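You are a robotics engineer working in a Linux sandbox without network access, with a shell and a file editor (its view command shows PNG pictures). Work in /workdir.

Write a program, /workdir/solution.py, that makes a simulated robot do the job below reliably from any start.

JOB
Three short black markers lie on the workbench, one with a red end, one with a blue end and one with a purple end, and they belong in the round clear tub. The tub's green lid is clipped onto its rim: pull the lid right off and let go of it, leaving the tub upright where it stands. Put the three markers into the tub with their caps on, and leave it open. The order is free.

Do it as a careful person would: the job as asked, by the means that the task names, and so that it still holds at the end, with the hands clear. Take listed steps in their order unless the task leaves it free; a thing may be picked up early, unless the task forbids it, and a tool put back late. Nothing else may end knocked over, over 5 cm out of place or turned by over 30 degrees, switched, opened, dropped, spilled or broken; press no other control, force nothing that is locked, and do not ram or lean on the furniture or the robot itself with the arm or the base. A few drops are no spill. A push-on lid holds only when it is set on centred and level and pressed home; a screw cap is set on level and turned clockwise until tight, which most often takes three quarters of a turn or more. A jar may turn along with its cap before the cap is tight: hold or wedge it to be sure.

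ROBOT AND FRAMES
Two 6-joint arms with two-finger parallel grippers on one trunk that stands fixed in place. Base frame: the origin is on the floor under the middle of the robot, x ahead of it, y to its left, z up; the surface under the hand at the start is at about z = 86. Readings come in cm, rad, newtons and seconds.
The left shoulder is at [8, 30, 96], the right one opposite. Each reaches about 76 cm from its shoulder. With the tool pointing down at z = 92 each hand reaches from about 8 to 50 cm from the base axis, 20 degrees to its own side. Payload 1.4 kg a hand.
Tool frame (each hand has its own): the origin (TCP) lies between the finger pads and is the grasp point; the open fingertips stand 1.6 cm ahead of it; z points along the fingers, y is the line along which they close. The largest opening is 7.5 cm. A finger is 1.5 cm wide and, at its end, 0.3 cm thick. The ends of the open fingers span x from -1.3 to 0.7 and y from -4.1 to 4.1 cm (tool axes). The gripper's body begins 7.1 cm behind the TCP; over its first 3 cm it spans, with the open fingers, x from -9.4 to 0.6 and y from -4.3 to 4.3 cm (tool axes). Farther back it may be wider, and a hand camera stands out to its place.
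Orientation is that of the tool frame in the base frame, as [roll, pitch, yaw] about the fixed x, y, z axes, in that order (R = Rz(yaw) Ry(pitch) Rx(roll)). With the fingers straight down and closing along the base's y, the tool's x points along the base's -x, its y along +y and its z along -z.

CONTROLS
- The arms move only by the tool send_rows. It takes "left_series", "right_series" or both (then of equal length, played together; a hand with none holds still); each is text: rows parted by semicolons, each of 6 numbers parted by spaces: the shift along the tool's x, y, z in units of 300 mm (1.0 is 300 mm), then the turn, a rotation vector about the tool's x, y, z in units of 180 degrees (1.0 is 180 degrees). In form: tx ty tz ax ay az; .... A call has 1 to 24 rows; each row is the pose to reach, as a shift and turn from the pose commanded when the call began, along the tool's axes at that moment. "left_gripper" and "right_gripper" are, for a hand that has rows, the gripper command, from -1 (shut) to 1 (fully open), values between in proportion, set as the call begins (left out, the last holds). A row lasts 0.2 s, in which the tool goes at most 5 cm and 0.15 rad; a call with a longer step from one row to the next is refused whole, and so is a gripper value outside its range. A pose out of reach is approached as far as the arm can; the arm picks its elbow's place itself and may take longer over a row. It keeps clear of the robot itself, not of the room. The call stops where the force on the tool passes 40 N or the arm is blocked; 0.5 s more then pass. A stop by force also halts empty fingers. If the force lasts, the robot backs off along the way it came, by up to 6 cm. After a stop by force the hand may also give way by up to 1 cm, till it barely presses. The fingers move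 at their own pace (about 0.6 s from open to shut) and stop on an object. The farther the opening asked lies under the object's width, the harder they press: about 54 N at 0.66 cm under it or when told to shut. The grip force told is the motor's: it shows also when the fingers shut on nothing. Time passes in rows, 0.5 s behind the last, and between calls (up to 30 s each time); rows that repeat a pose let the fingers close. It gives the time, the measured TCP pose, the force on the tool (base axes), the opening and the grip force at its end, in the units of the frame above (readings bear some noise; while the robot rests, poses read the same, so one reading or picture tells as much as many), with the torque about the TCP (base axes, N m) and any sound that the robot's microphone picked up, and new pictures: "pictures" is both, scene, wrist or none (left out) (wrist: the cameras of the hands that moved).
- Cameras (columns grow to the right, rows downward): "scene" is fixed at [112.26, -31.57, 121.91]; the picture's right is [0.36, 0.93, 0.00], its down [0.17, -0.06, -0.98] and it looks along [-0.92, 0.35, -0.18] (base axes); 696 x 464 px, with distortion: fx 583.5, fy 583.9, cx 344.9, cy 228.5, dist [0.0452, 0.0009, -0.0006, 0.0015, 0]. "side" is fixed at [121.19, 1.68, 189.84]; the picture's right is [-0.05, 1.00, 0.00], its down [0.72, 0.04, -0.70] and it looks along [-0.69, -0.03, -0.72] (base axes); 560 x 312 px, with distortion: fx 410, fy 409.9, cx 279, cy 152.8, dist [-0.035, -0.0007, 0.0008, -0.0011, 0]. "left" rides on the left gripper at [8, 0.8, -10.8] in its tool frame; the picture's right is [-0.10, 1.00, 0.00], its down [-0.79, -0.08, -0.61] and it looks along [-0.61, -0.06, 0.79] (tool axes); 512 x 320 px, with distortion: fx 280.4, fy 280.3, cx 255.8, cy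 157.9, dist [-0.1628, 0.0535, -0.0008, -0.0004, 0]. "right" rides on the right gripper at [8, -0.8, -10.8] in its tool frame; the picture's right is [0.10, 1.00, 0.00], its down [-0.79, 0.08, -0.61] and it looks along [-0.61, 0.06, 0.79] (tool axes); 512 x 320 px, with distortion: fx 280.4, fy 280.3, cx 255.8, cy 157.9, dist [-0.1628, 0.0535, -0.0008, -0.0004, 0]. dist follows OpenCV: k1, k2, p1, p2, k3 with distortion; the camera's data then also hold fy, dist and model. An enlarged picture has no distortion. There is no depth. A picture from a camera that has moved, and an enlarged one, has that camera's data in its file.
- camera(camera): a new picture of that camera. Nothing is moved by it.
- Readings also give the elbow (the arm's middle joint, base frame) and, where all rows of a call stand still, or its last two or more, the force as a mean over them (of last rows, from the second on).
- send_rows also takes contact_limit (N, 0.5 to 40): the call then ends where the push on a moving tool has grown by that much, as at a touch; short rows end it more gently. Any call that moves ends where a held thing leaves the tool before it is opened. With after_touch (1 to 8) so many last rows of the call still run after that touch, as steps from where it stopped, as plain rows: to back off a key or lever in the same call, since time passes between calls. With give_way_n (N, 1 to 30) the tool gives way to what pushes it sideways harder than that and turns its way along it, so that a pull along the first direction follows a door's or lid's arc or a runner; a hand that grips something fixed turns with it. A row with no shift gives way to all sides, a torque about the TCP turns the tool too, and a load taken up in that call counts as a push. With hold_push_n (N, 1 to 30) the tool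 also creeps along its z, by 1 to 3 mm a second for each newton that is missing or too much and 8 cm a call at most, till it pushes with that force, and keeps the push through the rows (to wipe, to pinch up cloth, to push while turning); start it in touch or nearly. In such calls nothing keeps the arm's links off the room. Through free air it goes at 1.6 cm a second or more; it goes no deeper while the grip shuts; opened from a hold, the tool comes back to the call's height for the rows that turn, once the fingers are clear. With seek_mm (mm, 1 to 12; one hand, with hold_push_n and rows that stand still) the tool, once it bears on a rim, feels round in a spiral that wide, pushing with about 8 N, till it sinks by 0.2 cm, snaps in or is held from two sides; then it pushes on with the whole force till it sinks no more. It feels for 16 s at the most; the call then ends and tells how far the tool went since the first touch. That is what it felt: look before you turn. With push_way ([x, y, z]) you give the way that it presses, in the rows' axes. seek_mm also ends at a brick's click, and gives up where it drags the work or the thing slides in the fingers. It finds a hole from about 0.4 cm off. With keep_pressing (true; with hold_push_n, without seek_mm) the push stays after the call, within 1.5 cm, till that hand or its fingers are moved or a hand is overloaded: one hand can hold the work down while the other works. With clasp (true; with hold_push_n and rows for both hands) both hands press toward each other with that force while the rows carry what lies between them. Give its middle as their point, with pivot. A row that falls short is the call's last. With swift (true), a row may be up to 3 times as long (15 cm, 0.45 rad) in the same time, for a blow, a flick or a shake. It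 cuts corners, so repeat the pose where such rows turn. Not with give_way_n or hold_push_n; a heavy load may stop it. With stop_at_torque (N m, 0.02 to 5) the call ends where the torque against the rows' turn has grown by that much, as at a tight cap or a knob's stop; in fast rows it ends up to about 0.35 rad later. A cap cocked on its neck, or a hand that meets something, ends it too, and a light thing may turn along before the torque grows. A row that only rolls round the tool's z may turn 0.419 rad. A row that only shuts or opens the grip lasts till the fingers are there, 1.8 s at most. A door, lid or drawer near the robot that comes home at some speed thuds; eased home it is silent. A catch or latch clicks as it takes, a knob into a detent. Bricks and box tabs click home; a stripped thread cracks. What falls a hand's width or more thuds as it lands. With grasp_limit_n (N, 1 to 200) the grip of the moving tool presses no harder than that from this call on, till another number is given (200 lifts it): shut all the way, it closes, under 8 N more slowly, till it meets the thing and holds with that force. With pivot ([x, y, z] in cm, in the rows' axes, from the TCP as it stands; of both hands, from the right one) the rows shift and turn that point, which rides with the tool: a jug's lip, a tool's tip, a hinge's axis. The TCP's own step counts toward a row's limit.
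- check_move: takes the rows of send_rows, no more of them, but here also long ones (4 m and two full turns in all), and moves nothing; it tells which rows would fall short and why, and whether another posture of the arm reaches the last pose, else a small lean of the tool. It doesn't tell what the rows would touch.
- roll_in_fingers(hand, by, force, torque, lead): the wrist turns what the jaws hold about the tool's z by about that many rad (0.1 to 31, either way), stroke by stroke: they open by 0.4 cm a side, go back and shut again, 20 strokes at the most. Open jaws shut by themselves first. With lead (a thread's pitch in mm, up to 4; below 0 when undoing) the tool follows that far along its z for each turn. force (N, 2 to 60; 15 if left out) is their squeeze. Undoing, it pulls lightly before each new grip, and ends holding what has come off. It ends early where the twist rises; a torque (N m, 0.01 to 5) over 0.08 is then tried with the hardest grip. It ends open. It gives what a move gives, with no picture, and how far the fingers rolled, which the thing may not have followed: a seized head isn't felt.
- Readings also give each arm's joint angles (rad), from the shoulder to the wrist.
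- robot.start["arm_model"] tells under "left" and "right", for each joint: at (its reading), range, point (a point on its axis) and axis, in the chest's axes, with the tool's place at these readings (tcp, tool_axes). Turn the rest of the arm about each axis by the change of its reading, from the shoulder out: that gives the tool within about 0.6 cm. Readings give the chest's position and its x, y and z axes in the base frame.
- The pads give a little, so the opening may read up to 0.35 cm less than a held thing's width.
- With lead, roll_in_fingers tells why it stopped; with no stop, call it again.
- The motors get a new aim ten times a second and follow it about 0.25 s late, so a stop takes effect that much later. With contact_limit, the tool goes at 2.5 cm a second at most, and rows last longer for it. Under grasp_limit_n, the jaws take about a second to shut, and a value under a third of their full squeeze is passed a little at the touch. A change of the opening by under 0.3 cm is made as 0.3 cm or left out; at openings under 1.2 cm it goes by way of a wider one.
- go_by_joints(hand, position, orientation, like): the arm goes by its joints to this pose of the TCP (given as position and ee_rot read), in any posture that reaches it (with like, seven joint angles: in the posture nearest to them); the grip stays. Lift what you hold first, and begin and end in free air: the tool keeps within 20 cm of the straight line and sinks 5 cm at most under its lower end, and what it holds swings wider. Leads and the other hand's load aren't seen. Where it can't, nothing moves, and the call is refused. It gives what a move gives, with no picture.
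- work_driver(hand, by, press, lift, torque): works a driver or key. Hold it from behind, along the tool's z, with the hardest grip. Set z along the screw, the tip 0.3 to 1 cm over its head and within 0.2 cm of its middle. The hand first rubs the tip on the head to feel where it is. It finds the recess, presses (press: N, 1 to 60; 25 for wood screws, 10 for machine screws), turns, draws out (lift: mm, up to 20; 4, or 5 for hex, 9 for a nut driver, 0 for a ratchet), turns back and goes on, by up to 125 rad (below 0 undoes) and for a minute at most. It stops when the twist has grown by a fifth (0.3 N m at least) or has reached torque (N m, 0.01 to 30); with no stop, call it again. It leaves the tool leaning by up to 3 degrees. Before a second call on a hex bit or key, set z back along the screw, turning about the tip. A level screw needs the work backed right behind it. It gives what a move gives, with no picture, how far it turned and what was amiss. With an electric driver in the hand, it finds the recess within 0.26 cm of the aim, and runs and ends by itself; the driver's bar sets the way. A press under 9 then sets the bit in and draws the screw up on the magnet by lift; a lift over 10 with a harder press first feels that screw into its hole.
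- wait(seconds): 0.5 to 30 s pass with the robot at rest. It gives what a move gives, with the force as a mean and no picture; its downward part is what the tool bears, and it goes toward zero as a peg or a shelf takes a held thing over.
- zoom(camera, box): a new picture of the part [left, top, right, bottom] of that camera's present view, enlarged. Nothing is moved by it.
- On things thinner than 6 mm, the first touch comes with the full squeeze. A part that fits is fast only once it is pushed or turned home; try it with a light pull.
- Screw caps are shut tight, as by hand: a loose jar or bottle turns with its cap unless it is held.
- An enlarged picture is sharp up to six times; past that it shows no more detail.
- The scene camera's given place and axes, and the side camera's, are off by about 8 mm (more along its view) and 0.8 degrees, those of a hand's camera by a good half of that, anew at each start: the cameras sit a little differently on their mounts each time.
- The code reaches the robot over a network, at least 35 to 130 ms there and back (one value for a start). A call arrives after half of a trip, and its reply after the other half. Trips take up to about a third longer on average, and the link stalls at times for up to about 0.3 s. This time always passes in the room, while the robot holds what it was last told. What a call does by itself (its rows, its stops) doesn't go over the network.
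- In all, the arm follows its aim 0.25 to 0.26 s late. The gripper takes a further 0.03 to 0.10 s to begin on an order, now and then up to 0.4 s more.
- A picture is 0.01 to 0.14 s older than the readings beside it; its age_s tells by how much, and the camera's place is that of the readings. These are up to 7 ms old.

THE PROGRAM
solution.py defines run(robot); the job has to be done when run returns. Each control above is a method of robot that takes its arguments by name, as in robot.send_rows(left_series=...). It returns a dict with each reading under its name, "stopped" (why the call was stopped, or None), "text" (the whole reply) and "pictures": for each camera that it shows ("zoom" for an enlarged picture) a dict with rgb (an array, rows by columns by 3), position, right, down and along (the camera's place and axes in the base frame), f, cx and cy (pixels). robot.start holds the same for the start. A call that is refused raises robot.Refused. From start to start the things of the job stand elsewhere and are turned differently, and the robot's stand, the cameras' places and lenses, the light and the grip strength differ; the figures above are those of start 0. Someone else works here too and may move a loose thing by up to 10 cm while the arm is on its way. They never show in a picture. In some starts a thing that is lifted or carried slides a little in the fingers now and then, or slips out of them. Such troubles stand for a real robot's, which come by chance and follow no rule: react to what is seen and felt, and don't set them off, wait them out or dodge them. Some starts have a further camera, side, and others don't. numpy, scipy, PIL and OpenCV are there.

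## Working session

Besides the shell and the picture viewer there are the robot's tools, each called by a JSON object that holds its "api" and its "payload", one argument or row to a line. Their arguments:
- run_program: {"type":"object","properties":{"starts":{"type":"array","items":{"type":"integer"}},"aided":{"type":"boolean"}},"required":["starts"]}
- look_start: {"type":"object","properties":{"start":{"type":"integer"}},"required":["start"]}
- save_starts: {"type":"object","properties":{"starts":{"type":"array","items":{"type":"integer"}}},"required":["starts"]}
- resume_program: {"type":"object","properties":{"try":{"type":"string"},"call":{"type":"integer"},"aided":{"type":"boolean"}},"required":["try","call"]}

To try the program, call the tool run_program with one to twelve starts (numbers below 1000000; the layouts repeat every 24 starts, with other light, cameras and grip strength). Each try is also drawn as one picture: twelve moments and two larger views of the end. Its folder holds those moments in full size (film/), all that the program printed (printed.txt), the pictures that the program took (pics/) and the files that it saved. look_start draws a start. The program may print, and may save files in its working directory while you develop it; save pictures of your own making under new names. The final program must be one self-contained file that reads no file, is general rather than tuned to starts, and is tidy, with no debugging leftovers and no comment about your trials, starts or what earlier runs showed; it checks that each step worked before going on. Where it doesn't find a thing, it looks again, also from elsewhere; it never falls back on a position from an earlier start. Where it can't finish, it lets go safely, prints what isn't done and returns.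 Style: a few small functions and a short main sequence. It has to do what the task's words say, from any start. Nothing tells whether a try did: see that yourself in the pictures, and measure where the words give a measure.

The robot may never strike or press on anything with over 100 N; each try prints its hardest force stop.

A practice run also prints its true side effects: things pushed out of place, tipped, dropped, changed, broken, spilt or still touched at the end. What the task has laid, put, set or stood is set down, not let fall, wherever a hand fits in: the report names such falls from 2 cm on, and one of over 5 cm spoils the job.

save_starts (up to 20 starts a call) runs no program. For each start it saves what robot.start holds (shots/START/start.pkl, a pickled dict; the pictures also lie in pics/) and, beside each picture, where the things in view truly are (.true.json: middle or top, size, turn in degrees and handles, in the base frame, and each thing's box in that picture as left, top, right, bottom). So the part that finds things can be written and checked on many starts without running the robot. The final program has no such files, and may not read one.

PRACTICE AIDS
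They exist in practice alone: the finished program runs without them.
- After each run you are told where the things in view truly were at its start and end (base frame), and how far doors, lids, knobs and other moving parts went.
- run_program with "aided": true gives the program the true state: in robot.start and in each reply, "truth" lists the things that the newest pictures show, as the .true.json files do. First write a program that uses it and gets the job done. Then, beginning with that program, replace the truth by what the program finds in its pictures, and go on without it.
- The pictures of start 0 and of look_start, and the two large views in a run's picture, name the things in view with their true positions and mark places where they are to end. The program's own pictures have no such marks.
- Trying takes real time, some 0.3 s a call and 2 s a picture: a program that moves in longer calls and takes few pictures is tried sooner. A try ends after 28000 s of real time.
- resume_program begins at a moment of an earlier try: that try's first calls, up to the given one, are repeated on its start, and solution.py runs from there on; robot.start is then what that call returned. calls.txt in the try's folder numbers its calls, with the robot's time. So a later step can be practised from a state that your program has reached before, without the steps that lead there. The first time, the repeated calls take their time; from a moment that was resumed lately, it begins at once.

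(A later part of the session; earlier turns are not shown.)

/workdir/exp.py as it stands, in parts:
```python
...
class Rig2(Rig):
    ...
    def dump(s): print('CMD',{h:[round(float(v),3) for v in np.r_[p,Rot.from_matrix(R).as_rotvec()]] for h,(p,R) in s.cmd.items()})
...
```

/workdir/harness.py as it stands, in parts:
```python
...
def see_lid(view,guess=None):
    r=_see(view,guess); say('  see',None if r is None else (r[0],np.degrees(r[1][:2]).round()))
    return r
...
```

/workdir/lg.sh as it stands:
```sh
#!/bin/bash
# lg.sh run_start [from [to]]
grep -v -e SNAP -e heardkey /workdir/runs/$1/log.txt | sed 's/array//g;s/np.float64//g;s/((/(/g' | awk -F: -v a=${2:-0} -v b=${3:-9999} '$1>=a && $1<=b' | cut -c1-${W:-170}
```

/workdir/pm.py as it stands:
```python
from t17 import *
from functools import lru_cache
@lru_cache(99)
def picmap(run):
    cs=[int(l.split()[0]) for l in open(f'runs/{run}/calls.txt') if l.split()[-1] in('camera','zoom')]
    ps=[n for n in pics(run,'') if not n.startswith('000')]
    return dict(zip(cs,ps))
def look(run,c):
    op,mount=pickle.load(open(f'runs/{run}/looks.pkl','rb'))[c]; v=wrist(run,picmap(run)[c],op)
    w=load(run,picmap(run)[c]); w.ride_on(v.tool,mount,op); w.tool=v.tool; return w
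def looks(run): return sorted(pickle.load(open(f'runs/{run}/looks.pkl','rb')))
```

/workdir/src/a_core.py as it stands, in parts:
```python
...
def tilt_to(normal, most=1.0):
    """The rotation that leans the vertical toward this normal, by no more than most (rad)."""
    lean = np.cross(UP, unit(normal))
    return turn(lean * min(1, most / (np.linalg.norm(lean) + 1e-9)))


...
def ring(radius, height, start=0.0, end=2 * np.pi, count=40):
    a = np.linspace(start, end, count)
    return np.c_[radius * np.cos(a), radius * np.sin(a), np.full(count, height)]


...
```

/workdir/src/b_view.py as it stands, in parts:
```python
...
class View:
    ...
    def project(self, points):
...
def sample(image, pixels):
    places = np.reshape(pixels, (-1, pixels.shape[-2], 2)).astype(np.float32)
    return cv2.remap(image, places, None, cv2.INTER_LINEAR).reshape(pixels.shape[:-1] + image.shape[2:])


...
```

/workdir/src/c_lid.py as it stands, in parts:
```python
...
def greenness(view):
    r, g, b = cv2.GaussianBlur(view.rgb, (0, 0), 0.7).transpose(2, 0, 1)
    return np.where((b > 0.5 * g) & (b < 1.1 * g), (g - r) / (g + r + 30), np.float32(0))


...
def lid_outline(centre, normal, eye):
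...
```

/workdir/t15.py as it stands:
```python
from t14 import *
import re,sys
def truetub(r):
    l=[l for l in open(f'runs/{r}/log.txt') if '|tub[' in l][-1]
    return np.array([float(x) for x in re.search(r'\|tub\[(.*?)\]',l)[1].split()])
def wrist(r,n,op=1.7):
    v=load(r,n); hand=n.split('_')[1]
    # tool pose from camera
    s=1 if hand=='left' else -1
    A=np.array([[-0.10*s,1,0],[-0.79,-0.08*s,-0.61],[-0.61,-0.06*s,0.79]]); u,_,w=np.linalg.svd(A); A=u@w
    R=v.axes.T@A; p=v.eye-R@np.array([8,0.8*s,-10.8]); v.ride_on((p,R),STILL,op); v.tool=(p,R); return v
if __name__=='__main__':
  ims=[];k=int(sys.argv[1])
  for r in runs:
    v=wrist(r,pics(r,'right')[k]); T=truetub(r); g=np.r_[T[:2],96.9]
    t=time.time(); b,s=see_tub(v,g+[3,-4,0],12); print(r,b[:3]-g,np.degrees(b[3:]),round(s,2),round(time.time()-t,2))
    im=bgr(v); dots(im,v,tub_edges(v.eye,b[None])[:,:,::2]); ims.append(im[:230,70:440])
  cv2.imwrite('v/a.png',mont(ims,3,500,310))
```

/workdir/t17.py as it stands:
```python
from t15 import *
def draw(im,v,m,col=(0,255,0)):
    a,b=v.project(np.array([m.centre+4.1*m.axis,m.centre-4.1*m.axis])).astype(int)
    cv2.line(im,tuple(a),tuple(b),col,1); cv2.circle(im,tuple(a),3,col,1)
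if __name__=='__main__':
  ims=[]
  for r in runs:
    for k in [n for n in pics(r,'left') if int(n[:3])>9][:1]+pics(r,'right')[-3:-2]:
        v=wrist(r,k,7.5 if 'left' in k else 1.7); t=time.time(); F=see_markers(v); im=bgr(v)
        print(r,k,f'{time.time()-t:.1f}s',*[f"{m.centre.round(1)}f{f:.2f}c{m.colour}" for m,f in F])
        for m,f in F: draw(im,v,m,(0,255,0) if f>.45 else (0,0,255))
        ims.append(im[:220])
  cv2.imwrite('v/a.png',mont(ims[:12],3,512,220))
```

```bash
cd /workdir && cat src/b_view.py src/c_lid.py src/d_tub.py src/e_marker.py
```

```text
# ---------------------------------------------------------------- pictures

FINGER_HULL = np.array([[0.6, 0, 1.6], [-1.3, 0, 1.0], [-8, 0, -6], [0.6, 0, -6],
                        [0.6, 0.35, 1.6], [0.6, 2.9, -4.5], [0.6, 3.2, -6], [-8, 3.2, -6]])
FINGER_END = np.array([[0.6, 0.75, -1.2], [0.6, 0.53, 0.2], [0.6, 0.3, 1.55], [0.6, 0, 1.55],
                       [-0.3, 0, 1.55], [-0.65, 0, 1.33], [-1.2, 0, 0.68]])
PALM = np.array([[x, y, -5.2] for x in (0.8, -9) for y in (-7, 0, 7)] +
                [[3.5, y, -8.0] for y in (-7, 0, 7)])


def finger(points, side, opening):
    return (points + [0, opening / 2, 0]) * [1, side, 1]


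class View:
    """A picture with its camera; clear marks what the own hand does not hide."""

    def __init__(self, picture):
        self.rgb = picture["rgb"].astype(np.float32)
        self.eye = np.array(picture["position"], float)
        self.axes = np.array([picture[key] for key in ("right", "down", "along")], float)
        self.f = picture["f"]
        self.matrix = np.array([[self.f, 0, picture["cx"]],
                                [0, picture.get("fy", self.f), picture["cy"]], [0, 0, 1.0]])
        self.dist = np.array(picture.get("dist", np.zeros(5)), float)
        self.clear = np.zeros(self.rgb.shape[:2], np.float32)
        self.clear[3:-3, 3:-3] = 1

    def ride_on(self, pose, mount, opening):
        position, rot = pose
        self.eye = self.eye + rot @ mount
        for hull in (finger(FINGER_HULL, -1, opening), finger(FINGER_HULL, 1, opening), PALM):
            self.hide(position + hull @ rot.T)

    def hide(self, points):
        outline = cv2.convexHull(self.project(points).astype(np.int32))
        cv2.fillConvexPoly(self.clear, outline, 0)
        cv2.polylines(self.clear, [outline], True, 0, 5)

    def project(self, points):
        local = (np.reshape(points, (-1, 3)) - self.eye) @ self.axes.T
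        depth = np.maximum(local[:, 2], 0.5 * np.hypot(local[:, 0], local[:, 1]) + 1e-3)
        flat = local[:, :2] / depth[:, None]
        r2 = (flat ** 2).sum(1, keepdims=True)
        bent = flat * (1 + self.dist[0] * r2 + self.dist[1] * r2 ** 2)
        pixels = bent * np.diag(self.matrix)[:2] + self.matrix[:2, 2]
        return pixels.reshape(np.shape(points)[:-1] + (2,))

    def rays(self, pixels):
        flat = cv2.undistortPointsIter(np.reshape(pixels, (-1, 1, 2)).astype(float), self.matrix,
                                       self.dist, None, None, (3, 30, 1e-7))[:, 0]
        return unit(np.c_[flat, np.ones(len(flat))] @ self.axes)

    def on_level(self, pixels, height):
        rays = self.rays(pixels)
        return self.eye + rays * (height - self.eye[2]) / rays[:, 2:]


def sample(image, pixels):
    places = np.reshape(pixels, (-1, pixels.shape[-2], 2)).astype(np.float32)
    return cv2.remap(image, places, None, cv2.INTER_LINEAR).reshape(pixels.shape[:-1] + image.shape[2:])


def across(view, *curves):
    """The points of these curves, and the picture's unit normals to them."""
    normals = [unit(np.gradient(view.project(c), axis=0)) @ [[0, -1], [1, 0]] for c in curves]
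    return np.vstack(curves), np.vstack(normals)


def climb(score, start, spread, count=300, rounds=9):
    """The parameters near start that score best, by rounds of ever closer trials."""
    rng, best, cover = np.random.default_rng(0), np.array(start, float), np.diag(np.square(spread))
    for _ in range(rounds):
        trials = np.vstack([best, rng.multivariate_normal(best, cover, count)])
        elite = trials[np.argsort(-score(trials))[:count // 12]]
        best, cover = elite[0], 0.15 * cover + np.cov(elite.T)
    return best


def densify(line, count):
    """Points along a picture's polyline, with the normals to their left."""
    length = np.r_[0, np.cumsum(np.linalg.norm(np.diff(line, axis=0), axis=1))]
    at = np.linspace(0, length[-1], count)
    points = np.c_[np.interp(at, length, line[:, 0]), np.interp(at, length, line[:, 1])]
    return points, unit(np.gradient(points, axis=0)) @ [[0, -1], [1, 0]]


def mount_error(view, pose):
    """How far the hand camera sits off its given place, from the open fingertips."""
    position, rot = pose
    light = cv2.GaussianBlur(np.log(view.rgb[..., 0] + 15), (0, 0), 0.8)
    shifts = np.mgrid[-24:24.1:0.5, -24:24.1:0.5].reshape(2, -1).T
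    tips, seen = [], []
    for side in (-1, 1):
        end = position + finger(FINGER_END, side, FULL_OPENING) @ rot.T
        points, normals = densify(view.project(end), 50)
        places, out = points + shifts[:, None], -side * normals
        edge = np.tanh(2 * (sample(light, places + out) - sample(light, places - out)))
        tips.append(end[2])
        seen.append(view.project(end[2]) + shifts[edge.mean(1).argmax()])
    fit = least_squares(lambda m: (view.project(np.array(tips) - rot @ m) - seen).ravel(), STILL)
    return fit.x if np.linalg.norm(fit.x) < 1.6 and fit.cost < 4 else None


# ---------------------------------------------------------------- seeing the lid

def greenness(view):
    r, g, b = cv2.GaussianBlur(view.rgb, (0, 0), 0.7).transpose(2, 0, 1)
    return np.where((b > 0.5 * g) & (b < 1.1 * g), (g - r) / (g + r + 30), np.float32(0))


def green_outlines(view):
    """Points round the largest green patches, by a strict and by laxer measures of green."""
    green = cv2.resize(greenness(view), None, fx=3, fy=3)
    for rank, level in itertools.product((0, 1), (0.15, 0.08, 0.04)):
        blobs = cv2.findContours(np.uint8(green > level), cv2.RETR_EXTERNAL, cv2.CHAIN_APPROX_NONE)[0]
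        for blob in sorted(blobs, key=cv2.contourArea, reverse=True)[rank:rank + 1]:
            pixels = (blob[::max(1, len(blob) // 130), 0] - 1.0) / 3
            pixels = pixels[sample(view.clear, pixels) > 0.9]
            if cv2.contourArea(blob) > 1000 and len(pixels) > 40:
                yield pixels


def lid_outline(centre, normal, eye):
    rot = tilt_to(normal)
    x, y, z = (eye - centre) @ rot
    middle, half = np.arctan2(y, x), np.arccos(min(0.999, LID_RADIUS / np.hypot(x, y)))
    end = middle - half + (2 * np.pi if z > LID_HEIGHT / 2 else 0)
    return centre + np.vstack([
        ring(LID_RADIUS, -LID_HEIGHT / 2, middle - half, middle + half),
        ring(LID_RADIUS - 0.03, LID_HEIGHT / 2 - 0.03, middle + half, end)]) @ rot.T


def signed_distance(points, polygon):
    edge, to = np.roll(polygon, -1, 0) - polygon, points[:, None] - polygon
    along = np.clip((to * edge).sum(2) / ((edge ** 2).sum(1) + 1e-9), 0, 1)
    distance = np.linalg.norm(to - along[..., None] * edge, axis=2).min(1)
    crossed = (((to[..., 1] > 0) != (to[..., 1] > edge[:, 1]))
               & (to[..., 0] < to[..., 1] * edge[:, 0] / (edge[:, 1] + 1e-12)))
    return np.where(crossed.sum(1) % 2, -distance, distance)


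def fit_lid(view, pixels, guess):
    """The lid's centre and normal from its outline, and the share of it that fits."""
    rays = view.rays(pixels)
    facing = Rotation.align_vectors([UP], [rays.mean(0)])[0].as_matrix()

    def flat(directions):
        local = unit(directions) @ facing.T
        return view.f * local[:, :2] / np.maximum(local[:, 2:], 0.05)

    def misfit(x):
        outline = lid_outline(x[:3], np.r_[x[3:], 1], view.eye)
        return np.r_[signed_distance(flat(rays), flat(outline - view.eye)),
                     0.1 * (x[:3] - guess), 6 * x[3:]]

    fits = []
    for rise in (0, -1, 1):
        x = np.r_[guess + rise * UP, 0, 0]
        for scale in (30, 4, 1):
            fit = least_squares(misfit, x, loss="cauchy", f_scale=scale,
                                x_scale=[1, 1, 1, 0.1, 0.1], max_nfev=20)
            x = fit.x
        fits.append(fit)
    best = min(fits, key=lambda fit: fit.cost)
    return best.x[:3], unit(np.r_[best.x[3:], 1]), np.mean(np.abs(best.fun[:-5]) < 1.3)


def refine_lid(view, centre, normal):
    """Lay the lid's edges on the picture's; colour alone fades where the lid is seen aslant."""
    rot = tilt_to(normal)
    x, y, z = (view.eye - centre) @ rot
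    middle, half = np.arctan2(y, x), np.arccos(min(0.999, LID_RADIUS / np.hypot(x, y)))
    hem = ring(LID_RADIUS, -LID_HEIGHT / 2, middle - half, middle + half, 50)
    near = ring(LID_RADIUS, LID_HEIGHT / 2, middle + half, middle - half, 50)
    far = ring(LID_RADIUS, LID_HEIGHT / 2, middle + half, middle - half + 2 * np.pi, 50)
    curves = [hem[2:-2], np.linspace(hem[-1], near[0], 30)[3:-3],
              (far if z > 2 * LID_HEIGHT else near)[2:-2], np.linspace(near[-1], hem[0], 30)[3:-3]]
    points, inward = across(view, *(centre + c @ rot.T for c in curves))
    shown = sample(view.clear, view.project(points)) > 0.9
    spokes, inward = points[shown] - centre, inward[shown]
    tones, green = np.sqrt(cv2.GaussianBlur(view.rgb, (0, 0), 0.6) + 5), greenness(view)

    def score(trials):
        tilts = np.c_[trials[:, 3:], np.zeros(len(trials))]
        pixels = view.project(trials[:, None, :3] + spokes + np.cross(tilts[:, None], spokes))
        step = np.linalg.norm(sample(tones, pixels + inward) - sample(tones, pixels - inward), axis=-1)
        inside, outside = (np.clip(sample(green, pixels + k * inward), 0, 0.25) for k in (2.5, -2.5))
        return (np.tanh(step / 3) * (0.3 + np.tanh(inside / 0.04)) + 2 * (inside - outside)).mean(1)

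    best = climb(score, np.r_[centre, 0, 0], [0.4, 0.4, 0.15, 0.02, 0.02], rounds=12)
    return best[:3], turn(np.r_[best[3:], 0]) @ normal


def see_lid(view, guess=None):
    """The centre and normal of the lid in this view, or None."""
    for pixels in green_outlines(view):
        rays = view.rays(pixels)
        span = np.arccos((rays @ rays.T).min())
        by_size = view.eye + unit(rays.mean(0)) * LID_RADIUS / np.sin(span / 2)
        for start in ([] if guess is None else [guess]) + [by_size]:
            centre, normal, share = fit_lid(view, pixels, start)
            if share > 0.6 and normal[2] > 0.9 and TABLE - 4 < centre[2] < LID_LEVEL + 12:
                return refine_lid(view, centre, normal)
    return None


# ---------------------------------------------------------------- seeing the open tub

EDGE_STEPS = np.array([[0.15], [0.15], [0.18], [0.15], [0.08]])  # foot, side, far rim, side, near rim


def tub_edges(eye, trials, count=24):
    """The tub's edges for each trial (rim centre and tilt), with more plastic on their left."""
    to = eye - trials[:, :3]
    taper = (TUB_RIM - TUB_FOOT) / TUB_HEIGHT
    middle = np.arctan2(to[:, 1], to[:, 0])[:, None, None]
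    half = np.arccos(np.minimum(0.99, (TUB_RIM + taper * to[:, 2]) / np.hypot(*to[:, :2].T)))
    t, one = np.linspace(0.04, 0.96, count), np.ones(count)
    halves = np.array([2 * t - 1, one, 1 - 2 * t, -one, 1 - 2 * t])
    angle = middle + half[:, None, None] * halves + np.outer([0, 0, 2 * np.pi, 0, 0], t)
    depth = TUB_HEIGHT * np.array([one, 1 - t, 0 * t, t, 0 * t]) + 0 * angle
    radius = TUB_RIM - taper * depth
    spokes = np.stack([radius * np.cos(angle), radius * np.sin(angle), -depth], -1)
    tilts = np.c_[trials[:, 3:], np.zeros(len(trials))]
    return trials[:, None, None, :3] + spokes + np.cross(tilts[:, None, None], spokes)


def tub_score(view, width):
    """A measure of how well trials lie on the steps from wood to paler plastic."""
    light = np.log(cv2.GaussianBlur(view.rgb, (0, 0), 0.55 * width) + 20)
    pale = light[..., 2] - light[..., 0]

    def score(trials):
        pixels = view.project(tub_edges(view.eye, trials))
        along = np.gradient(pixels, axis=2)
        inward = width * unit(along) @ [[0, -1], [1, 0]]
        step = sample(pale, pixels + inward) - sample(pale, pixels - inward)
        shown = sample(view.clear, pixels) * np.linalg.norm(along, axis=-1).clip(0, 5)
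        likely = np.tanh(2 * step / EDGE_STEPS) / (1 + (0.4 * step / EDGE_STEPS) ** 4)
        return (likely * shown).sum((1, 2)) / (shown.sum((1, 2)) + 100)

    return score


def see_tub(view, guess, radius, least):
    """The centre of the open tub's rim, near a guess and at about its height, or None.
    At least that share of its edges has to be in view."""
    coarse, fine = tub_score(view, 4), tub_score(view, 2.5)

    def doubt(trials):
        return 0.15 * (trials[:, 2] - guess[2]) ** 2 + 10 * (trials[:, 3:] ** 2).sum(1)

    shifts = np.mgrid[-radius:radius:0.5, -radius:radius:0.5].reshape(2, -1).T
    trials = np.r_[guess, 0, 0] + np.pad(shifts, ((0, 0), (0, 3)))
    best, spread = trials[coarse(trials).argmax()], np.array([0.5, 0.5, 0.3, 0.03, 0.03])
    for score, scale in ((coarse, 1), (fine, 0.5)):
        best = climb(lambda trials: score(trials) - doubt(trials), best, scale * spread, 200, 8)
    shown = sample(view.clear, view.project(tub_edges(view.eye, best[None]))).mean()
    return best[:3] if shown > least and fine(best[None])[0] > 0.26 + 0.22 * least else None


# ---------------------------------------------------------------- seeing the markers

Marker = namedtuple("Marker", "centre axis")  # the axis points to the cap
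GRIP_DEPTH = 1.05  # how far ahead of the TCP the fingertips take a marker off the bench
CELL = 0.25
BENCH = np.mgrid[20:78:CELL, -60:42:CELL].transpose(1, 2, 0)


def from_above(view, height):
    """The picture laid on a level over the bench, and which cells of it are seen."""
    pixels = view.project(np.dstack([BENCH, np.full(BENCH.shape[:2], height)]))
    return sample(view.rgb, pixels), sample(view.clear, pixels) > 0.9


def dark_bars(view):
    """Middles and headings of dark patches that are about the size of a marker."""
    colours, seen = from_above(view, TABLE + MARKER_RADIUS)
    light = np.where(seen, colours[..., 1], np.median(colours[seen][:, 1])).astype(np.uint8)
    dark = seen * np.clip(1 - light / (cv2.medianBlur(light, 45) + np.float32(10)), 0, 0.7)
    x, y = np.mgrid[-6:6.1:CELL, -6:6.1:CELL]
    headings, answers = np.arange(0, 180, 10), []
    for c, s, _ in map(ahead, headings):
        along, aside = np.abs(c * x + s * y), np.abs(c * y - s * x)
        core = (along < 3.7) & (aside < 0.6)
        around = (along < 6) & (aside < 2.3) & ((along > 5) | (aside > 1.3))
        answers.append(cv2.filter2D(dark, -1, core / core.sum() - around / around.sum()))
    best = np.max(answers, 0)
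    peaks = (best > 0.25) & (best == cv2.dilate(best, np.ones((9, 9))))
    for cell in sorted(zip(*np.nonzero(peaks)), key=lambda cell: -best[cell])[:12]:
        yield BENCH[cell], headings[np.argmax([answer[cell] for answer in answers])]


def marker_score(view, width):
    """A measure of how well trials (centres and axes) lie on a dark marker's outline."""
    light = np.log(cv2.GaussianBlur(view.rgb[..., :2].min(2), (0, 0), 0.5 * width) + 25)
    t, one = np.linspace(-1, 1, 14), np.ones(14)
    along = np.r_[0.9 * t, one, 0.9 * t, -one][:, None] * (MARKER_LENGTH / 2 - 0.05)
    aside = np.r_[one, np.sin(1.2 * t), -one, np.sin(1.2 * t)][:, None]
    radius = MARKER_RADIUS - 0.05 + 0.05 * np.sign(along - 0.8) - 0.08 * (np.abs(aside) < 1)

    def score(centres, axes):
        centres, axes = centres[:, None], axes[:, None]
        side = unit(np.cross(axes, view.eye - centres))
        spine = centres + along * axes
        hidden_face = np.sign(((spine - view.eye) * axes).sum(-1, keepdims=True) * along)
        bulge = hidden_face * np.sqrt(1 - aside ** 2) * np.cross(side, axes)
        pixels = view.project(spine + radius * (aside * side + bulge))
        inward = width * unit(view.project(centres + along.clip(-3, 3) * axes) - pixels)
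        step = sample(light, pixels - inward) - sample(light, pixels + inward)
        shown = sample(view.clear, pixels - inward)
        return (np.tanh(step / 0.7) * shown).sum(1) / (shown.sum(1) + 8)

    return score


def fit_marker(view, placing, start, spread, doubt=0.0):
    """The centre and axis that fit best, of those that placing gives, and how well."""
    best = np.array(start, float)
    size = view.f * MARKER_RADIUS / np.linalg.norm(placing(best[None])[0] - view.eye)
    for width, scale in ((0.8 * size, 1), (1 + 0.1 * size, 0.4)):
        score = marker_score(view, width)
        best = climb(lambda trials: score(*placing(trials)) - (doubt * (trials - start) ** 2).sum(1),
                     best, scale * np.array(spread), 150, 9)
    centres, axes = placing(best[None])
    return centres[0], axes[0], score(centres, axes)[0]


def bench_colour(view, centre, axis, aside):
    """The colour of the wood round a marker, or None where it has other things round it."""
    c, s, _ = ring(1, 0, count=33)[1:].T
    pixels = view.project(centre + np.outer((9 * c).clip(-5.8, 5.8), axis)
                          + np.outer((4 * s).clip(-2.2, 2.2), aside))
    colours = sample(view.rgb, pixels)[sample(view.clear, pixels) > 0.9]
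    if len(colours) < 8:
        return None
    r, g, b = np.log(colours + 20).T
    wood = (r - b > 0.12) & (np.abs(g - np.median(g)) < 0.5)
    return np.median(colours, 0) if wood.mean() > 0.7 else None


def cap_side(view, centre, axis):
    """1 or -1 for the end that is red, blue or purple while the other is black; else 0."""
    aside = unit(np.cross(axis, view.eye - centre))
    pixels = view.project(centre + np.linspace(-3.7, 3.7, 24)[:, None, None] * axis
                          + np.outer([-0.45, 0, 0.45], aside))
    bench = bench_colour(view, centre, axis, aside)
    if bench is None or sample(view.clear, pixels).mean() < 0.88:
        return 0
    colours = sample(view.rgb, pixels)
    tint = np.log(colours[..., [0, 2]].max(-1) + 20) - np.log(colours[..., 1] + 20)
    ends = np.percentile([tint[:8], tint[-8:]], 65, axis=(1, 2))
    sign = 1 if ends[1] > ends[0] else -1
    dark = np.mean(colours[..., 1].min(1) < 0.5 * bench[1]) > 0.85
    black = np.median(colours[::sign][2:12].max(-1)) < 0.5 * bench[0] and ends.min() > -0.06
    return sign * (dark and black and np.ptp(ends) > 0.06)


def lying(trials):
    return trials[:, :3], np.c_[np.cos(trials[:, 3]), np.sin(trials[:, 3]), np.zeros(len(trials))]


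def see_markers(view):
    """The markers that lie on the bench in this view."""
    found = []
    for place, heading in dark_bars(view):
        start = np.r_[place, TABLE + MARKER_RADIUS, np.radians(heading)]
        centre, axis, fit = fit_marker(view, lying, start, [0.7, 0.7, 0.7, 0.1])
        sign = fit > 0.4 and abs(centre[2] - start[2]) < 5 and cap_side(view, centre, axis)
        if sign and all(np.linalg.norm(centre - other.centre) > 1.3 for other in found):
            found.append(Marker(centre, sign * axis))
    return found


def see_held(view, pose, held):
    """How the marker sits in the fingers now, in the tool's axes."""
    def placing(trials):
        slide, depth, angle, askew = trials.T[..., None]
        axes = unit(np.c_[np.cos(angle), askew, np.sin(angle)])
        return pose[0] + (depth * UP + slide * axes) @ pose[1].T, axes @ pose[1].T

    slide, angle = held.centre[0] / held.axis[0], np.arctan2(held.axis[2], held.axis[0])
    fits = [fit_marker(view, placing, [slide + more, GRIP_DEPTH, angle, 0], [0.6, 0.2, 0.12, 0.06],
                       doubt=[0, 0.3, 0.3, 0.3]) for more in (0, -1.5, 1.5)]
    centre, axis, fit = max(fits, key=lambda fitted: fitted[2])
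    if fit < 0.35:
        raise Setback("the marker does not show in the fingers")
    return Marker((centre - pose[0]) @ pose[1], axis @ pose[1])


def free_spot(view, wanted, radius, tub, allowed):
    """The place nearest to the wanted one that has bare bench, like that by the tub, all round."""
    colours, seen = from_above(view, TABLE)
    tones = np.log(cv2.blur(colours, (5, 5)) + 20)
    tones -= np.median(tones[seen & (np.linalg.norm(BENCH - (wanted[:2] + tub[:2]) / 2, axis=2) < 12)], 0)
    bare = (np.ptp(tones, axis=2) < 0.15) & (np.abs(tones[..., 1]) < 0.35)
    taken = np.where(seen, ~bare, 0.3) + (np.linalg.norm(BENCH - tub[:2], axis=2) < TUB_RIM + 2)
    disc = np.hypot(*np.mgrid[-radius:radius:CELL, -radius:radius:CELL]) < radius
    cost = 100 * cv2.filter2D(taken, -1, disc / disc.sum()) + np.linalg.norm(BENCH - wanted[:2], axis=2)
    return np.r_[BENCH[np.unravel_index((cost - 200 * allowed).argmin(), cost.shape)], TABLE]
```

```bash
cd /workdir && cat harness.py; cat x8.py; cat x9.py; cat l2.sh; cat sv.py; ./l2.sh 036_start3 55 100 | cut -c1-220
```

```text
# ================= dev harness
import pickle,base64,time
np.set_printoptions(precision=1,suppress=True,linewidth=250)
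class Dev: calls=0; truth=[]; snaps={}; quiet=False; lines=[]; vars={}
_call=Rig.call
def _dcall(self,name,**k):
    r=_call(self,name,**k); Dev.calls+=1
    for t in r.get('truth') or []:
        if t['name'] in('parts tub','parts tub lid'): Dev.vars[t['name']]=t
    if r.get('heard'): say('  heardkey',repr(r['heard']))
    if r.get('truth'): Dev.truth=r['truth']
    if r.get('stopped'): say('  STOP',r['stopped'][:70])
    for l in r['text'].split('\n'):
        if 'sound' in l or 'heard' in l: say('  ',l[:90])
    return r
Rig.call=_dcall
def say(*a,loud=False):
    s=f'{Dev.calls}: '+' '.join(str(x) for x in a)
    for _ in range(3): s=s.replace('. ',' ').replace('.]',']').replace('  ',' ').replace('[ ','[').replace(',','')
    open('log.txt','a').write(s+'\n')
    if loud: print(s)
def angs(R,h):
    z=R[:,2]; return np.array([np.degrees(np.arctan2(z[1],z[0])),-np.degrees(np.arcsin(z[2])),np.degrees(np.arcsin(R[2,0] if abs(R[2,1])>.7 else R[2,1]))]).round()
def log(rig,tag,hands=HANDS,loud=False):
    o=tag
    for h in hands:
        p,R=rig.pose(h); o+=f"|{h[0]}{p} a{angs(R,h)} f{rig.force(h).round()} o{rig.opening(h):.1f}"
    for n in('parts tub','parts tub lid'):
        t=Dev.vars.get(n)
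        if t: o+=f"|{n[-3:]}{t['centre']}t{t['tilt']}"
    say(o,loud=loud)
def snap(rig,tag,**v):
    Dev.snaps[Dev.calls]=dict(rig={k:x for k,x in rig.__dict__.items() if k not in('robot','now','arms')},arms={h:a.__dict__ for h,a in rig.arms.items()},v=v,calls=Dev.calls)
    pickle.dump(Dev.snaps,open('snaps.pkl','wb')); say('SNAP',tag)
_look=Rig.look
def _dlook(self,camera):
    v=_look(self,camera)
    if camera in HANDS: Dev.vars.setdefault('looks',{})[Dev.calls]=(self.opening(camera),self.mount[camera]); pickle.dump(Dev.vars['looks'],open('looks.pkl','wb'))
    return v
Rig.look=_dlook
def restore(robot):
    s=pickle.loads(base64.b64decode(SNAP)); rig=Rig.__new__(Rig); rig.__dict__.update(s['rig']); rig.robot=robot; rig.now=dict(robot.start); rig.arms={}
    for h,d in s['arms'].items(): rig.arms[h]=Arm.__new__(Arm); rig.arms[h].__dict__.update(d)
    Dev.calls=s['calls']; return rig,s['v']
_see=see_lid
def see_lid(view,guess=None):
    r=_see(view,guess); say('  see',None if r is None else (r[0],np.degrees(r[1][:2]).round()))
    return r
def zoom_at(rig,c,size=14,cam='scene'):
    if cam not in Dev.vars: Dev.vars[cam]=rig.look(cam)
    v=Dev.vars[cam]; u=v.project(c); w=v.f*size/np.linalg.norm(c-v.eye)/2; H,W=v.clear.shape
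    rig.call('zoom',camera=cam,box=[int(x) for x in(max(0,u[0]-1.5*w),max(0,u[1]-w),min(W,u[0]+1.5*w),min(H,u[1]+w))])
_reach=Rig.reach
def _dreach(self,hand,goal,*a,**k):
    _reach(self,hand,goal,*a,**k); log(self,f'm{self.miss(hand,goal)[:3]}',[hand])
Rig.reach=_dreach
def true_of(robot,name): return [np.array(t['centre']) for t in robot.start['truth'] if t['name']==name]
_move=Rig.move
def _dmove(self,steps,*a,**k):
    try: _move(self,steps,*a,**k)
    finally:
        if Dev.vars.get('fine') and (k.get('free') is False or 'hold' in k):
            o='  .'
            for h in HANDS: o+=f"|{h[0]}{self.pose(h)[0]} f{self.force(h).round()}"+(f" o{self.opening(h):.1f}" if h=='left' else '')
            for n in('parts tub','parts tub lid'):
                t=Dev.vars.get(n); o+=f"|{t['centre'] if n=='parts tub' else ''}t{t['tilt']}"+(f" y{t.get('turned',t.get('turn',t.get('yaw')))}" if n=='parts tub' else '')
            say(o)
            if Dev.vars.get('zoom') and 'hold' in k: zoom_at(self,np.array(Dev.vars['parts tub lid']['centre'])+[0,3,-1],7,Dev.vars['zoom'])
Rig.move=_dmove

def _near(name,p):
    c=[np.array(t['centre']) for t in Dev.truth if t['name']==name]
    return min(c,key=lambda t:np.linalg.norm(t-p)) if c else np.full(3,np.nan)
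def _wrap(name,show):
    f=globals()[name]
    def g(*a,**k):
        r=f(*a,**k); say('  '+name,show(r,*a)); return r
    globals()[name]=g
_wrap('see_tub',lambda r,*a:None if r is None else (r,'true',_near('parts tub',r)+[0,0,5.45]))
_wrap('see_markers',lambda r,*a:[(m.centre,round(heading_of(-m.axis)),_near('mini marker',m.centre)) for m in r])
_wrap('see_held',lambda r,*a:(r.centre,round(np.degrees(np.arctan2(abs(r.axis[0]),-r.axis[2]*np.sign(r.axis[0]))))))
_wrap('choose_grasp',lambda r,*a:(r[0].centre,tuple(r[1])))
_wrap('free_spot',lambda r,*a:r)
_wrap('mount_error',lambda r,*a:r)
_grip=Rig.grip
def _dgrip(self,hand,opening,*a,**k):
    if Dev.vars.get('peek') and self.lid_loose:
        self.look('scene'); p=self.pose(hand)[0]; say('  pregrip',opening,p,self.force(hand).round(),'mk',_near('mini marker',p),'tub',_near('parts tub',p),Dev.vars['parts tub']['tilt'])
    _grip(self,hand,opening,*a,**k); say('  grip',hand,self.opening(hand),self.now[hand+'_gripper_force'])
Rig.grip=_dgrip
@contextlib.contextmanager
def trying():
    try: yield
    except Setback as why: say('setback:',why,loud=True)
def rebuild(robot):
    s=pickle.loads(base64.b64decode(SNAP))
    class R: start=dict(robot.start,arm_model=s['arm_model'],pictures={c:0 for c in s['cams']})
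    R.start.setdefault('chest position',[0,0,96]); rig=Rig(R); rig.robot=robot; Dev.calls=s['calls']; return rig
def run(robot):
    rig=Rig(robot)
    try:
        get_ready(rig); open_tub(rig); snap(rig,'open'); Dev.vars['peek']=1
        fill_tub(rig); say('done',loud=True)
    except Setback as why: say('not finished',why,loud=True)
    withdraw(rig)
def run(robot):
    rig,v=restore(robot); Dev.vars['peek']=1
    rig.failed=[]; rig.front=np.inf; rig.stowed=0
    if not hasattr(rig,'held'): rig.held={}; rig.tub=v['lid'][0]
    try:
        fill_tub(rig); say('done',loud=True)
    except Setback as why: say('not finished',why,loud=True)
    withdraw(rig)
#!/bin/bash
./lg.sh $@ | sed 's/|tub\[.*//' | grep -v ': m\['
# sv.py run c1,c2 [run c..] : show the hand pictures of log calls
from pm import *
ims=[];lab=[]
for r,cs in zip(sys.argv[1::2],sys.argv[2::2]):
    for c in cs.split(','): ims.append(bgr(load(r,picmap(r)[int(c)]))); lab.append(f'{r[4:]} {c}')
cv2.imwrite('v/a.png',mont(ims,3,500,312,lab))
56: see ([60.3 -9.2 96.9]) ([-1 0]))
62: grip right 1.0 25.6
74: see ([65.9 17.8 97.6]) ([17 10]))
76: free_spot [53 -19 86]
80: see None
80: setback: the left camera does not show the lid
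86: see None
88: see_tub None
90: see_tub None
92: see_tub None
94: see_tub None
96: see_tub None
96: setback: the open tub was not found
98: see_tub None
100: see_tub None
```

```bash
cd /workdir && ./lg.sh 036_start3 56 92 | cut -c1-230; python sv.py 036_start3 74,76,80,86,88,90
```

```text
56: see ([60.3 -9.2 96.9]) ([-1 0]))
57: m[-0.1 -0 -0.1]|r[55.1 -15.7 97.6] a[50 14 -1] f[-5 1 1] o3.2|tub[59.8 -9.9 91.5]t0|lid[59.8 -9.8 96.8]t0
58: m[0.1 -0 -0.1]|r[56.1 -14.2 97.6] a[50 15 -0] f[-5 -1 2] o3.2|tub[59.8 -9.9 91.5]t0|lid[59.8 -9.8 96.8]t0
59: m[-0 0 -0.1]|r[56.6 -13.8 98.6] a[50 15 -1] f[-1 -0 -1] o3.2|tub[60.2 -9.4 91.5]t0|lid[60.2 -9.4 96.9]t1
61: m[-0.1 -0.1 -0.1]|r[57 -13.1 99.8] a[50 15 -1] f[1 0 -3] o3.2|tub[60.5 -8.8 91.5]t0|lid[60.7 -8.7 97.4]t8
62: grip right 1.0 25.6
64: m[-0.1 -0.1 -0.2]|r[57 -13.1 103.7] a[50 15 -1] f[3 -1 -2] o1.0|tub[60.5 -8.9 91.5]t0|lid[60.7 -8.4 101.5]t16
65: m[0.4 0.1 -0.4]|r[44.8 -41.8 104 ] a[50 15 -1] f[-3 5 0] o1.0|tub[60.5 -8.9 91.5]t0|lid[49.3 -37.0 103.3]t13
66: m[0.1 0.1 -0.1]|r[45.1 -41.8 96.2] a[30 29 0] f[2 -3 -1] o1.0|tub[60.5 -8.9 91.5]t0|lid[50.1 -38.5 93.3]t28
67: m[-0.2 0.1 -0.2]|r[45.4 -41.8 91.7] a[30 30 -1] f[-0 -1 3] o1.0|tub[60.5 -8.9 91.5]t0|lid[50.4 -38.5 89.1]t26
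68: m[0.1 0 0.2]|r[45.1 -41.8 88 ] a[30 30 1] f[0 0 2] o2.2|tub[60.5 -8.9 91.5]t0|lid[50.0 -38.4 87.1]t6
69: m[0 -0.1 0.2]|r[42.1 -43.4 88.3] a[30 30 0] f[1 -1 -2] o3.0|tub[60.5 -8.9 91.5]t0|lid[50.0 -38.2 86.5]t0
70: m[0.2 -0.2 0.1]|r[38.5 -45.2 88.2] a[31 31 1] f[0 3 -2] o3.0|tub[60.5 -8.9 91.5]t0|lid[50.0 -38.2 86.5]t0
71: m[-0.2 0.2 0.1]|r[38.6 -45.4 102.3] a[31 31 1] f[1 -0 -1] o3.0|tub[60.5 -8.9 91.5]t0|lid[50.0 -38.2 86.5]t0
72: m[-0.3 -0.1 -0.6]|r[31.3 -31.9 103.6] a[2 71 0] f[3 -1 3] o3.0|tub[60.5 -8.9 91.5]t0|lid[50.0 -38.2 86.5]t0
73: m[-0.5 0.2 -0.2]|r[46.8 -15 107.1] a[19 64 -0] f[-5 -2 -4] o0.0|tub[60.5 -8.9 91.5]t0|lid[50.0 -38.2 86.5]t0
74: see ([65.9 17.8 97.6]) ([17 10]))
75: m[0.1 -0.2 -0.1]|r[29.9 -7.8 104.1] a[2 73 0] f[0 -1 -0] o0.0|tub[60.5 -8.9 91.5]t0|lid[50.0 -38.2 86.5]t0
76: free_spot [53 -19 86]
79: m[-0.1 0 -0.1]|l[59.5 30.4 102.7] a[-60 0 1] f[-0 -1 -2] o0.0|tub[60.5 -8.9 91.5]t0|lid[50.0 -38.2 86.5]t0
80: see None
80: setback: the left camera does not show the lid
81: m[-0.1 0.1 0 ]|l[57.5 33.8 102.7] a[-60 0 0] f[4 1 -0] o0.0|tub[60.5 -8.9 91.5]t0|lid[50.0 -38.2 86.5]t0
83: m[-0.7 3 -2 ]|l[31.7 29 105 ] a[1 72 0] f[1 1 -0] o0.0|tub[60.5 -8.9 91.5]t0|lid[50.0 -38.2 86.5]t0
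84: m[-0 0 -0.2]|r[31 -32 103.2] a[1 72 0] f[1 0 1] o0.0|tub[60.5 -8.9 91.5]t0|lid[50.0 -38.2 86.5]t0
85: m[-0.5 0.3 -0.1]|r[47.6 2.6 107 ] a[38 46 0] f[-6 -4 -4] o0.0|tub[60.5 -8.9 91.5]t0|lid[50.0 -38.2 86.5]t0
86: see None
87: m[0.1 -0 0.5]|r[47 2.9 106.4] a[39 47 -0] f[5 4 3] o0.0|tub[60.5 -8.9 91.5]t0|lid[50.0 -38.2 86.5]t0
88: see_tub None
89: m[-0.1 -0 -0.4]|r[48.5 -1.8 107.3] a[34 51 0] f[-6 -4 -6] o0.0|tub[60.5 -8.9 91.5]t0|lid[50.0 -38.2 86.5]t0
90: see_tub None
91: m[0.2 -0.2 0.1]|r[45.9 7.6 106.8] a[44 40 1] f[-2 -2 -2] o0.0|tub[60.5 -8.9 91.5]t0|lid[50.0 -38.2 86.5]t0
92: see_tub None
```

View /workdir/v/a.png

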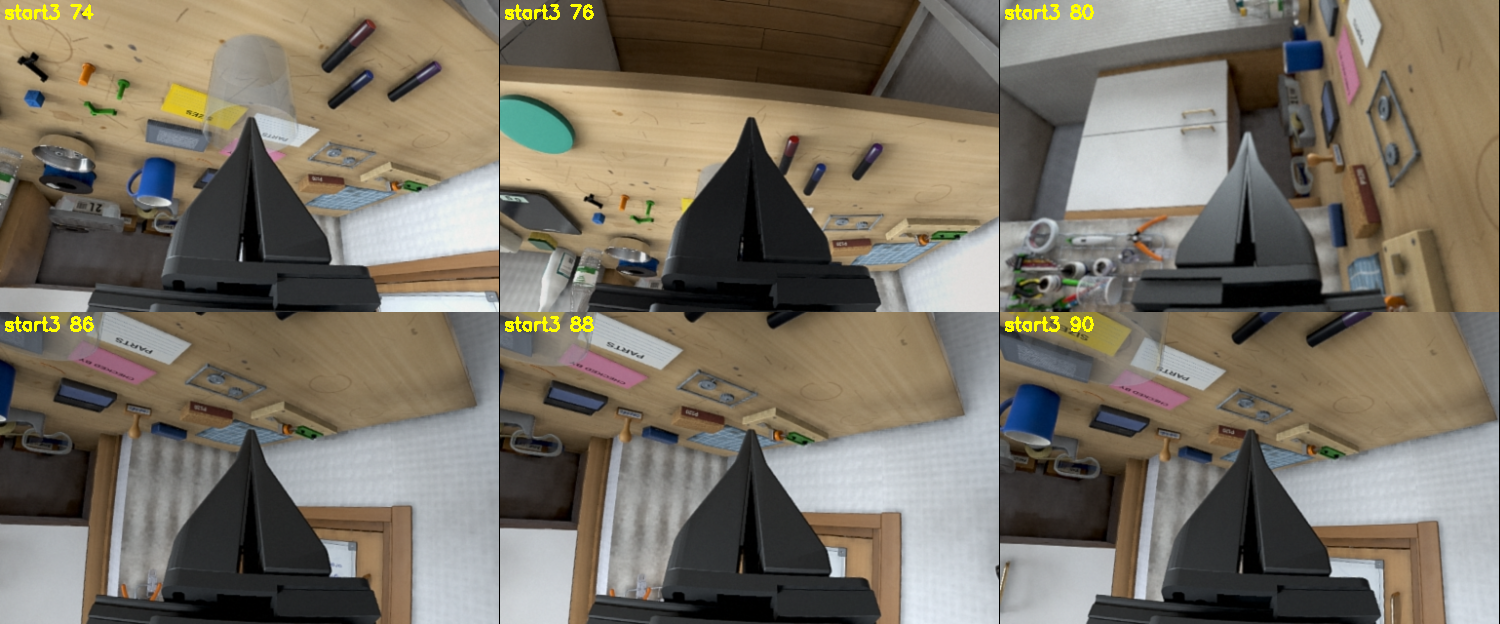

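```bash
cd /workdir && cat t31.py pm.py; python t31.py 036_start3 74
```

```text
from pm import *
ims=[];lab=[]
for r,cs in zip(sys.argv[1::2],sys.argv[2::2]):
    for c in cs.split(','):
        v=look(r,int(c)); L=see_lid(v); im=bgr(v)
        if L:
            dots(im,v,lid_outline(L[0],L[1],v.eye)); p,R=v.tool; print(c,L[0],np.degrees(L[1][:2]),'in tool',(L[0]-p)@R)
        op=pickle.load(open(f'runs/{r}/looks.pkl','rb'))[int(c)][0]; p,R=v.tool
        for s in(-1,1): dots(im,v,p+finger(FINGER_END,s,op)@R.T,col=(0,255,0))
        ims.append(im); lab.append(f'{r[4:]} {c}')
cv2.imwrite('v/a.png',mont(ims,3,512,320,lab))
from t17 import *
from functools import lru_cache
@lru_cache(99)
def picmap(run):
    cs=[int(l.split()[0]) for l in open(f'runs/{run}/calls.txt') if l.split()[-1] in('camera','zoom')]
    ps=[n for n in pics(run,'') if not n.startswith('000')]
    return dict(zip(cs,ps))
def look(run,c):
    op,mount=pickle.load(open(f'runs/{run}/looks.pkl','rb'))[c]; v=wrist(run,picmap(run)[c],op)
    w=load(run,picmap(run)[c]); w.ride_on(v.tool,mount,op); w.tool=v.tool; return w
def looks(run): return sorted(pickle.load(open(f'runs/{run}/looks.pkl','rb')))
74 [65.9  17.83 97.63] [17.36  9.82] in tool [-21.92  24.36  21.21]
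```

View /workdir/v/a.png

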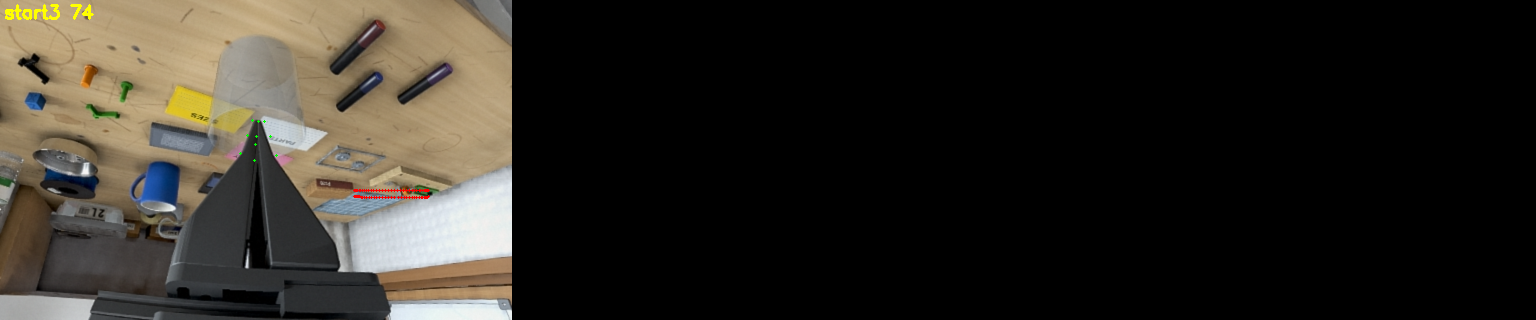

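```bash
cd /workdir && ls runs | tail -30 | tr '\n' ' '; cat t17.py | head -40; cat > t34.py <<'EOF'
from pm import *
import glob,re,os
from multiprocessing import Pool
def inside(view,c,n):
    pts=np.vstack([ring(r,h,count=24) for r,h in((1.5,.5),(3,.5),(4.5,.5))])@tilt_to(n).T+c
    out=lid_outline(c,n,view.eye)
    px=view.project(out); mid=px.mean(0)
    P=np.vstack([mid+s*(px-mid) for s in(.15,.35,.55,.75)])
    ok=sample(view.clear,P)>.9
    g=sample(greenness(view),P)[ok]
    return ok.mean(),np.mean(g>.04),np.mean(g>.1),np.median(g)
def one(a):
    r,c=a
    v=look(r,c); L=see_lid(v)
    return (r,c,None) if L is None else (r,c,L[0],np.degrees(L[1][:2]),inside(v,*L))
if __name__=='__main__':
    jobs=[(os.path.basename(d),c) for d in sorted(glob.glob('runs/03[3-6]_*')) if os.path.exists(d+'/looks.pkl') for c in looks(os.path.basename(d))]
    print(len(jobs))
    res=Pool(2).map(one,jobs,8); pickle.dump(res,open('t34.pkl','wb'))
    R=[x for x in res if x[2] is not None]; R.sort(key=lambda x:x[4][1]+x[4][3])
    print(len(R))
    for x in R[:25]: print(x[0],x[1],x[2].round(1),x[3].round(),np.round(x[4],2))
EOF
time OMP_NUM_THREADS=1 python t34.py
```

```text
023_start8 024_start10 024_start13 024_start4 024_start7 025_start10 026_start10 027_start7 028_start10 029_start10 030_start10 031_start10 032_start15 032_start3 032_start6 032_start9 033_start1 033_start11 033_start14 033_start15 033_start21 033_start3 034_start1 035_start1 036_start1 036_start12 036_start14 036_start16 036_start17 036_start3 from t15 import *
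def draw(im,v,m,col=(0,255,0)):
    a,b=v.project(np.array([m.centre+4.1*m.axis,m.centre-4.1*m.axis])).astype(int)
    cv2.line(im,tuple(a),tuple(b),col,1); cv2.circle(im,tuple(a),3,col,1)
if __name__=='__main__':
  ims=[]
  for r in runs:
    for k in [n for n in pics(r,'left') if int(n[:3])>9][:1]+pics(r,'right')[-3:-2]:
        v=wrist(r,k,7.5 if 'left' in k else 1.7); t=time.time(); F=see_markers(v); im=bgr(v)
        print(r,k,f'{time.time()-t:.1f}s',*[f"{m.centre.round(1)}f{f:.2f}c{m.colour}" for m,f in F])
        for m,f in F: draw(im,v,m,(0,255,0) if f>.45 else (0,0,255))
        ims.append(im[:220])
  cv2.imwrite('v/a.png',mont(ims[:12],3,512,220))
583
numpy/_core/fromnumeric.py:3860: RuntimeWarning: Mean of empty slice.
  return _methods._mean(a, axis=axis, dtype=dtype,
numpy/_core/_methods.py:144: RuntimeWarning: invalid value encountered in scalar divide
  ret = ret.dtype.type(ret / rcount)
numpy/_core/_methods.py:144: RuntimeWarning: invalid value encountered in divide
  ret = ret.dtype.type(ret / rcount)
numpy/_core/fromnumeric.py:3860: RuntimeWarning: Mean of empty slice.
  return _methods._mean(a, axis=axis, dtype=dtype,
numpy/_core/_methods.py:144: RuntimeWarning: invalid value encountered in scalar divide
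  ret = ret.dtype.type(ret / rcount)
numpy/_core/_methods.py:144: RuntimeWarning: invalid value encountered in divide
  ret = ret.dtype.type(ret / rcount)
multiprocessing.pool.RemoteTraceback: 
"""
Traceback (most recent call last):
  File "/workdir/t34.py", line 14, in one
    v=look(r,c); L=see_lid(v)
  File "/workdir/pm.py", line 9, in look
    op,mount=pickle.load(open(f'runs/{run}/looks.pkl','rb'))[c]; v=wrist(run,picmap(run)[c],op)
                                                                             ~~~~~~~~~~~^^^
KeyError: 94
"""

The above exception was the direct cause of the following exception:

Traceback (most recent call last):
  File "/workdir/t34.py", line 19, in <module>
    res=Pool(2).map(one,jobs,8); pickle.dump(res,open('t34.pkl','wb'))
KeyError: 94

real	3m8.857s
user	6m6.901s
sys	0m1.801s
```

```bash
cd /workdir && sed -i "s/runs\/03\[3-6\]_\*/runs\/03[36]_*/" t34.py && sed -i "s/    v=look(r,c); L=see_lid(v)/    if c not in picmap(r): return (r,c,None)\n    v=look(r,c); L=see_lid(v)/" t34.py && time OMP_NUM_THREADS=1 python t34.py 2>/dev/null
```

```text
571
261
033_start21 113 [62.1 38.8 92.3] [17. 19.] [ 0.88  0.14  0.01 -0.01]
033_start15 301 [103.1  44.   86.7] [ 9. -2.] [1.   0.66 0.   0.05]
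033_start11 235 [133.1 117.3  83.2] [ 3. -3.] [0.92 0.67 0.42 0.08]
033_start15 164 [84.1 30.2 88.3] [6. 7.] [1.   0.79 0.   0.04]
033_start11 124 [90.4 61.8 90. ] [7. 8.] [1.   0.75 0.6  0.15]
033_start11 121 [96.9 67.5 89.3] [2. 4.] [1.   0.78 0.59 0.14]
033_start11 229 [79.6 37.9 93.6] [21.  2.] [1.   0.87 0.   0.06]
033_start11 118 [80.  37.9 93.6] [21.  1.] [0.99 0.89 0.   0.06]
033_start11 84 [79.2 37.2 93.8] [21.  1.] [0.98 0.89 0.   0.06]
033_start11 190 [79.6 37.6 93.7] [21.  1.] [1.   0.9  0.   0.06]
033_start11 261 [76.5 34.8 94.7] [21.  0.] [1.   0.91 0.   0.06]
033_start11 153 [69.2 28.4 97.4] [18.  2.] [0.93 0.93 0.   0.06]
033_start14 181 [69.5 29.9 97.3] [ 0. -2.] [1.   0.93 0.   0.07]
033_start14 133 [67.1 26.5 98.6] [3. 0.] [0.95 0.98 0.   0.07]
033_start11 232 [104.2  78.3  86.2] [ 4. -1.] [1.   0.86 0.77 0.18]
033_start11 269 [ 65.1  16.6 100.9] [5. 6.] [1.   0.99 0.   0.06]
033_start14 85 [117.2 100.8  84.9] [ 3. -9.] [1.   0.92 0.9  0.13]
033_start11 158 [111.5  92.3  87.3] [-1. -2.] [1.   0.92 0.78 0.16]
033_start11 156 [111.7  88.7  86.2] [ 6. -2.] [1.   0.94 0.88 0.17]
033_start11 19 [ 50.2 -22.7  96.4] [-1.  2.] [1.   1.   1.   0.16]
033_start1 65 [ 54.4 -13.5  98.1] [-7. -2.] [1.   1.   1.   0.18]
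033_start1 20 [ 50.5 -17.   98. ] [-7. -1.] [1.   1.   1.   0.18]
033_start1 99 [ 53.2 -13.6  98.1] [-7.  2.] [1.   1.   1.   0.19]
033_start1 22 [ 50.5 -16.9  97.8] [-7. -1.] [1.  1.  1.  0.2]
033_start1 172 [56.5 -8.9 98.5] [-1.  7.] [1.   1.   1.   0.21]
real	3m15.997s
user	6m12.747s
sys	0m1.274s
```

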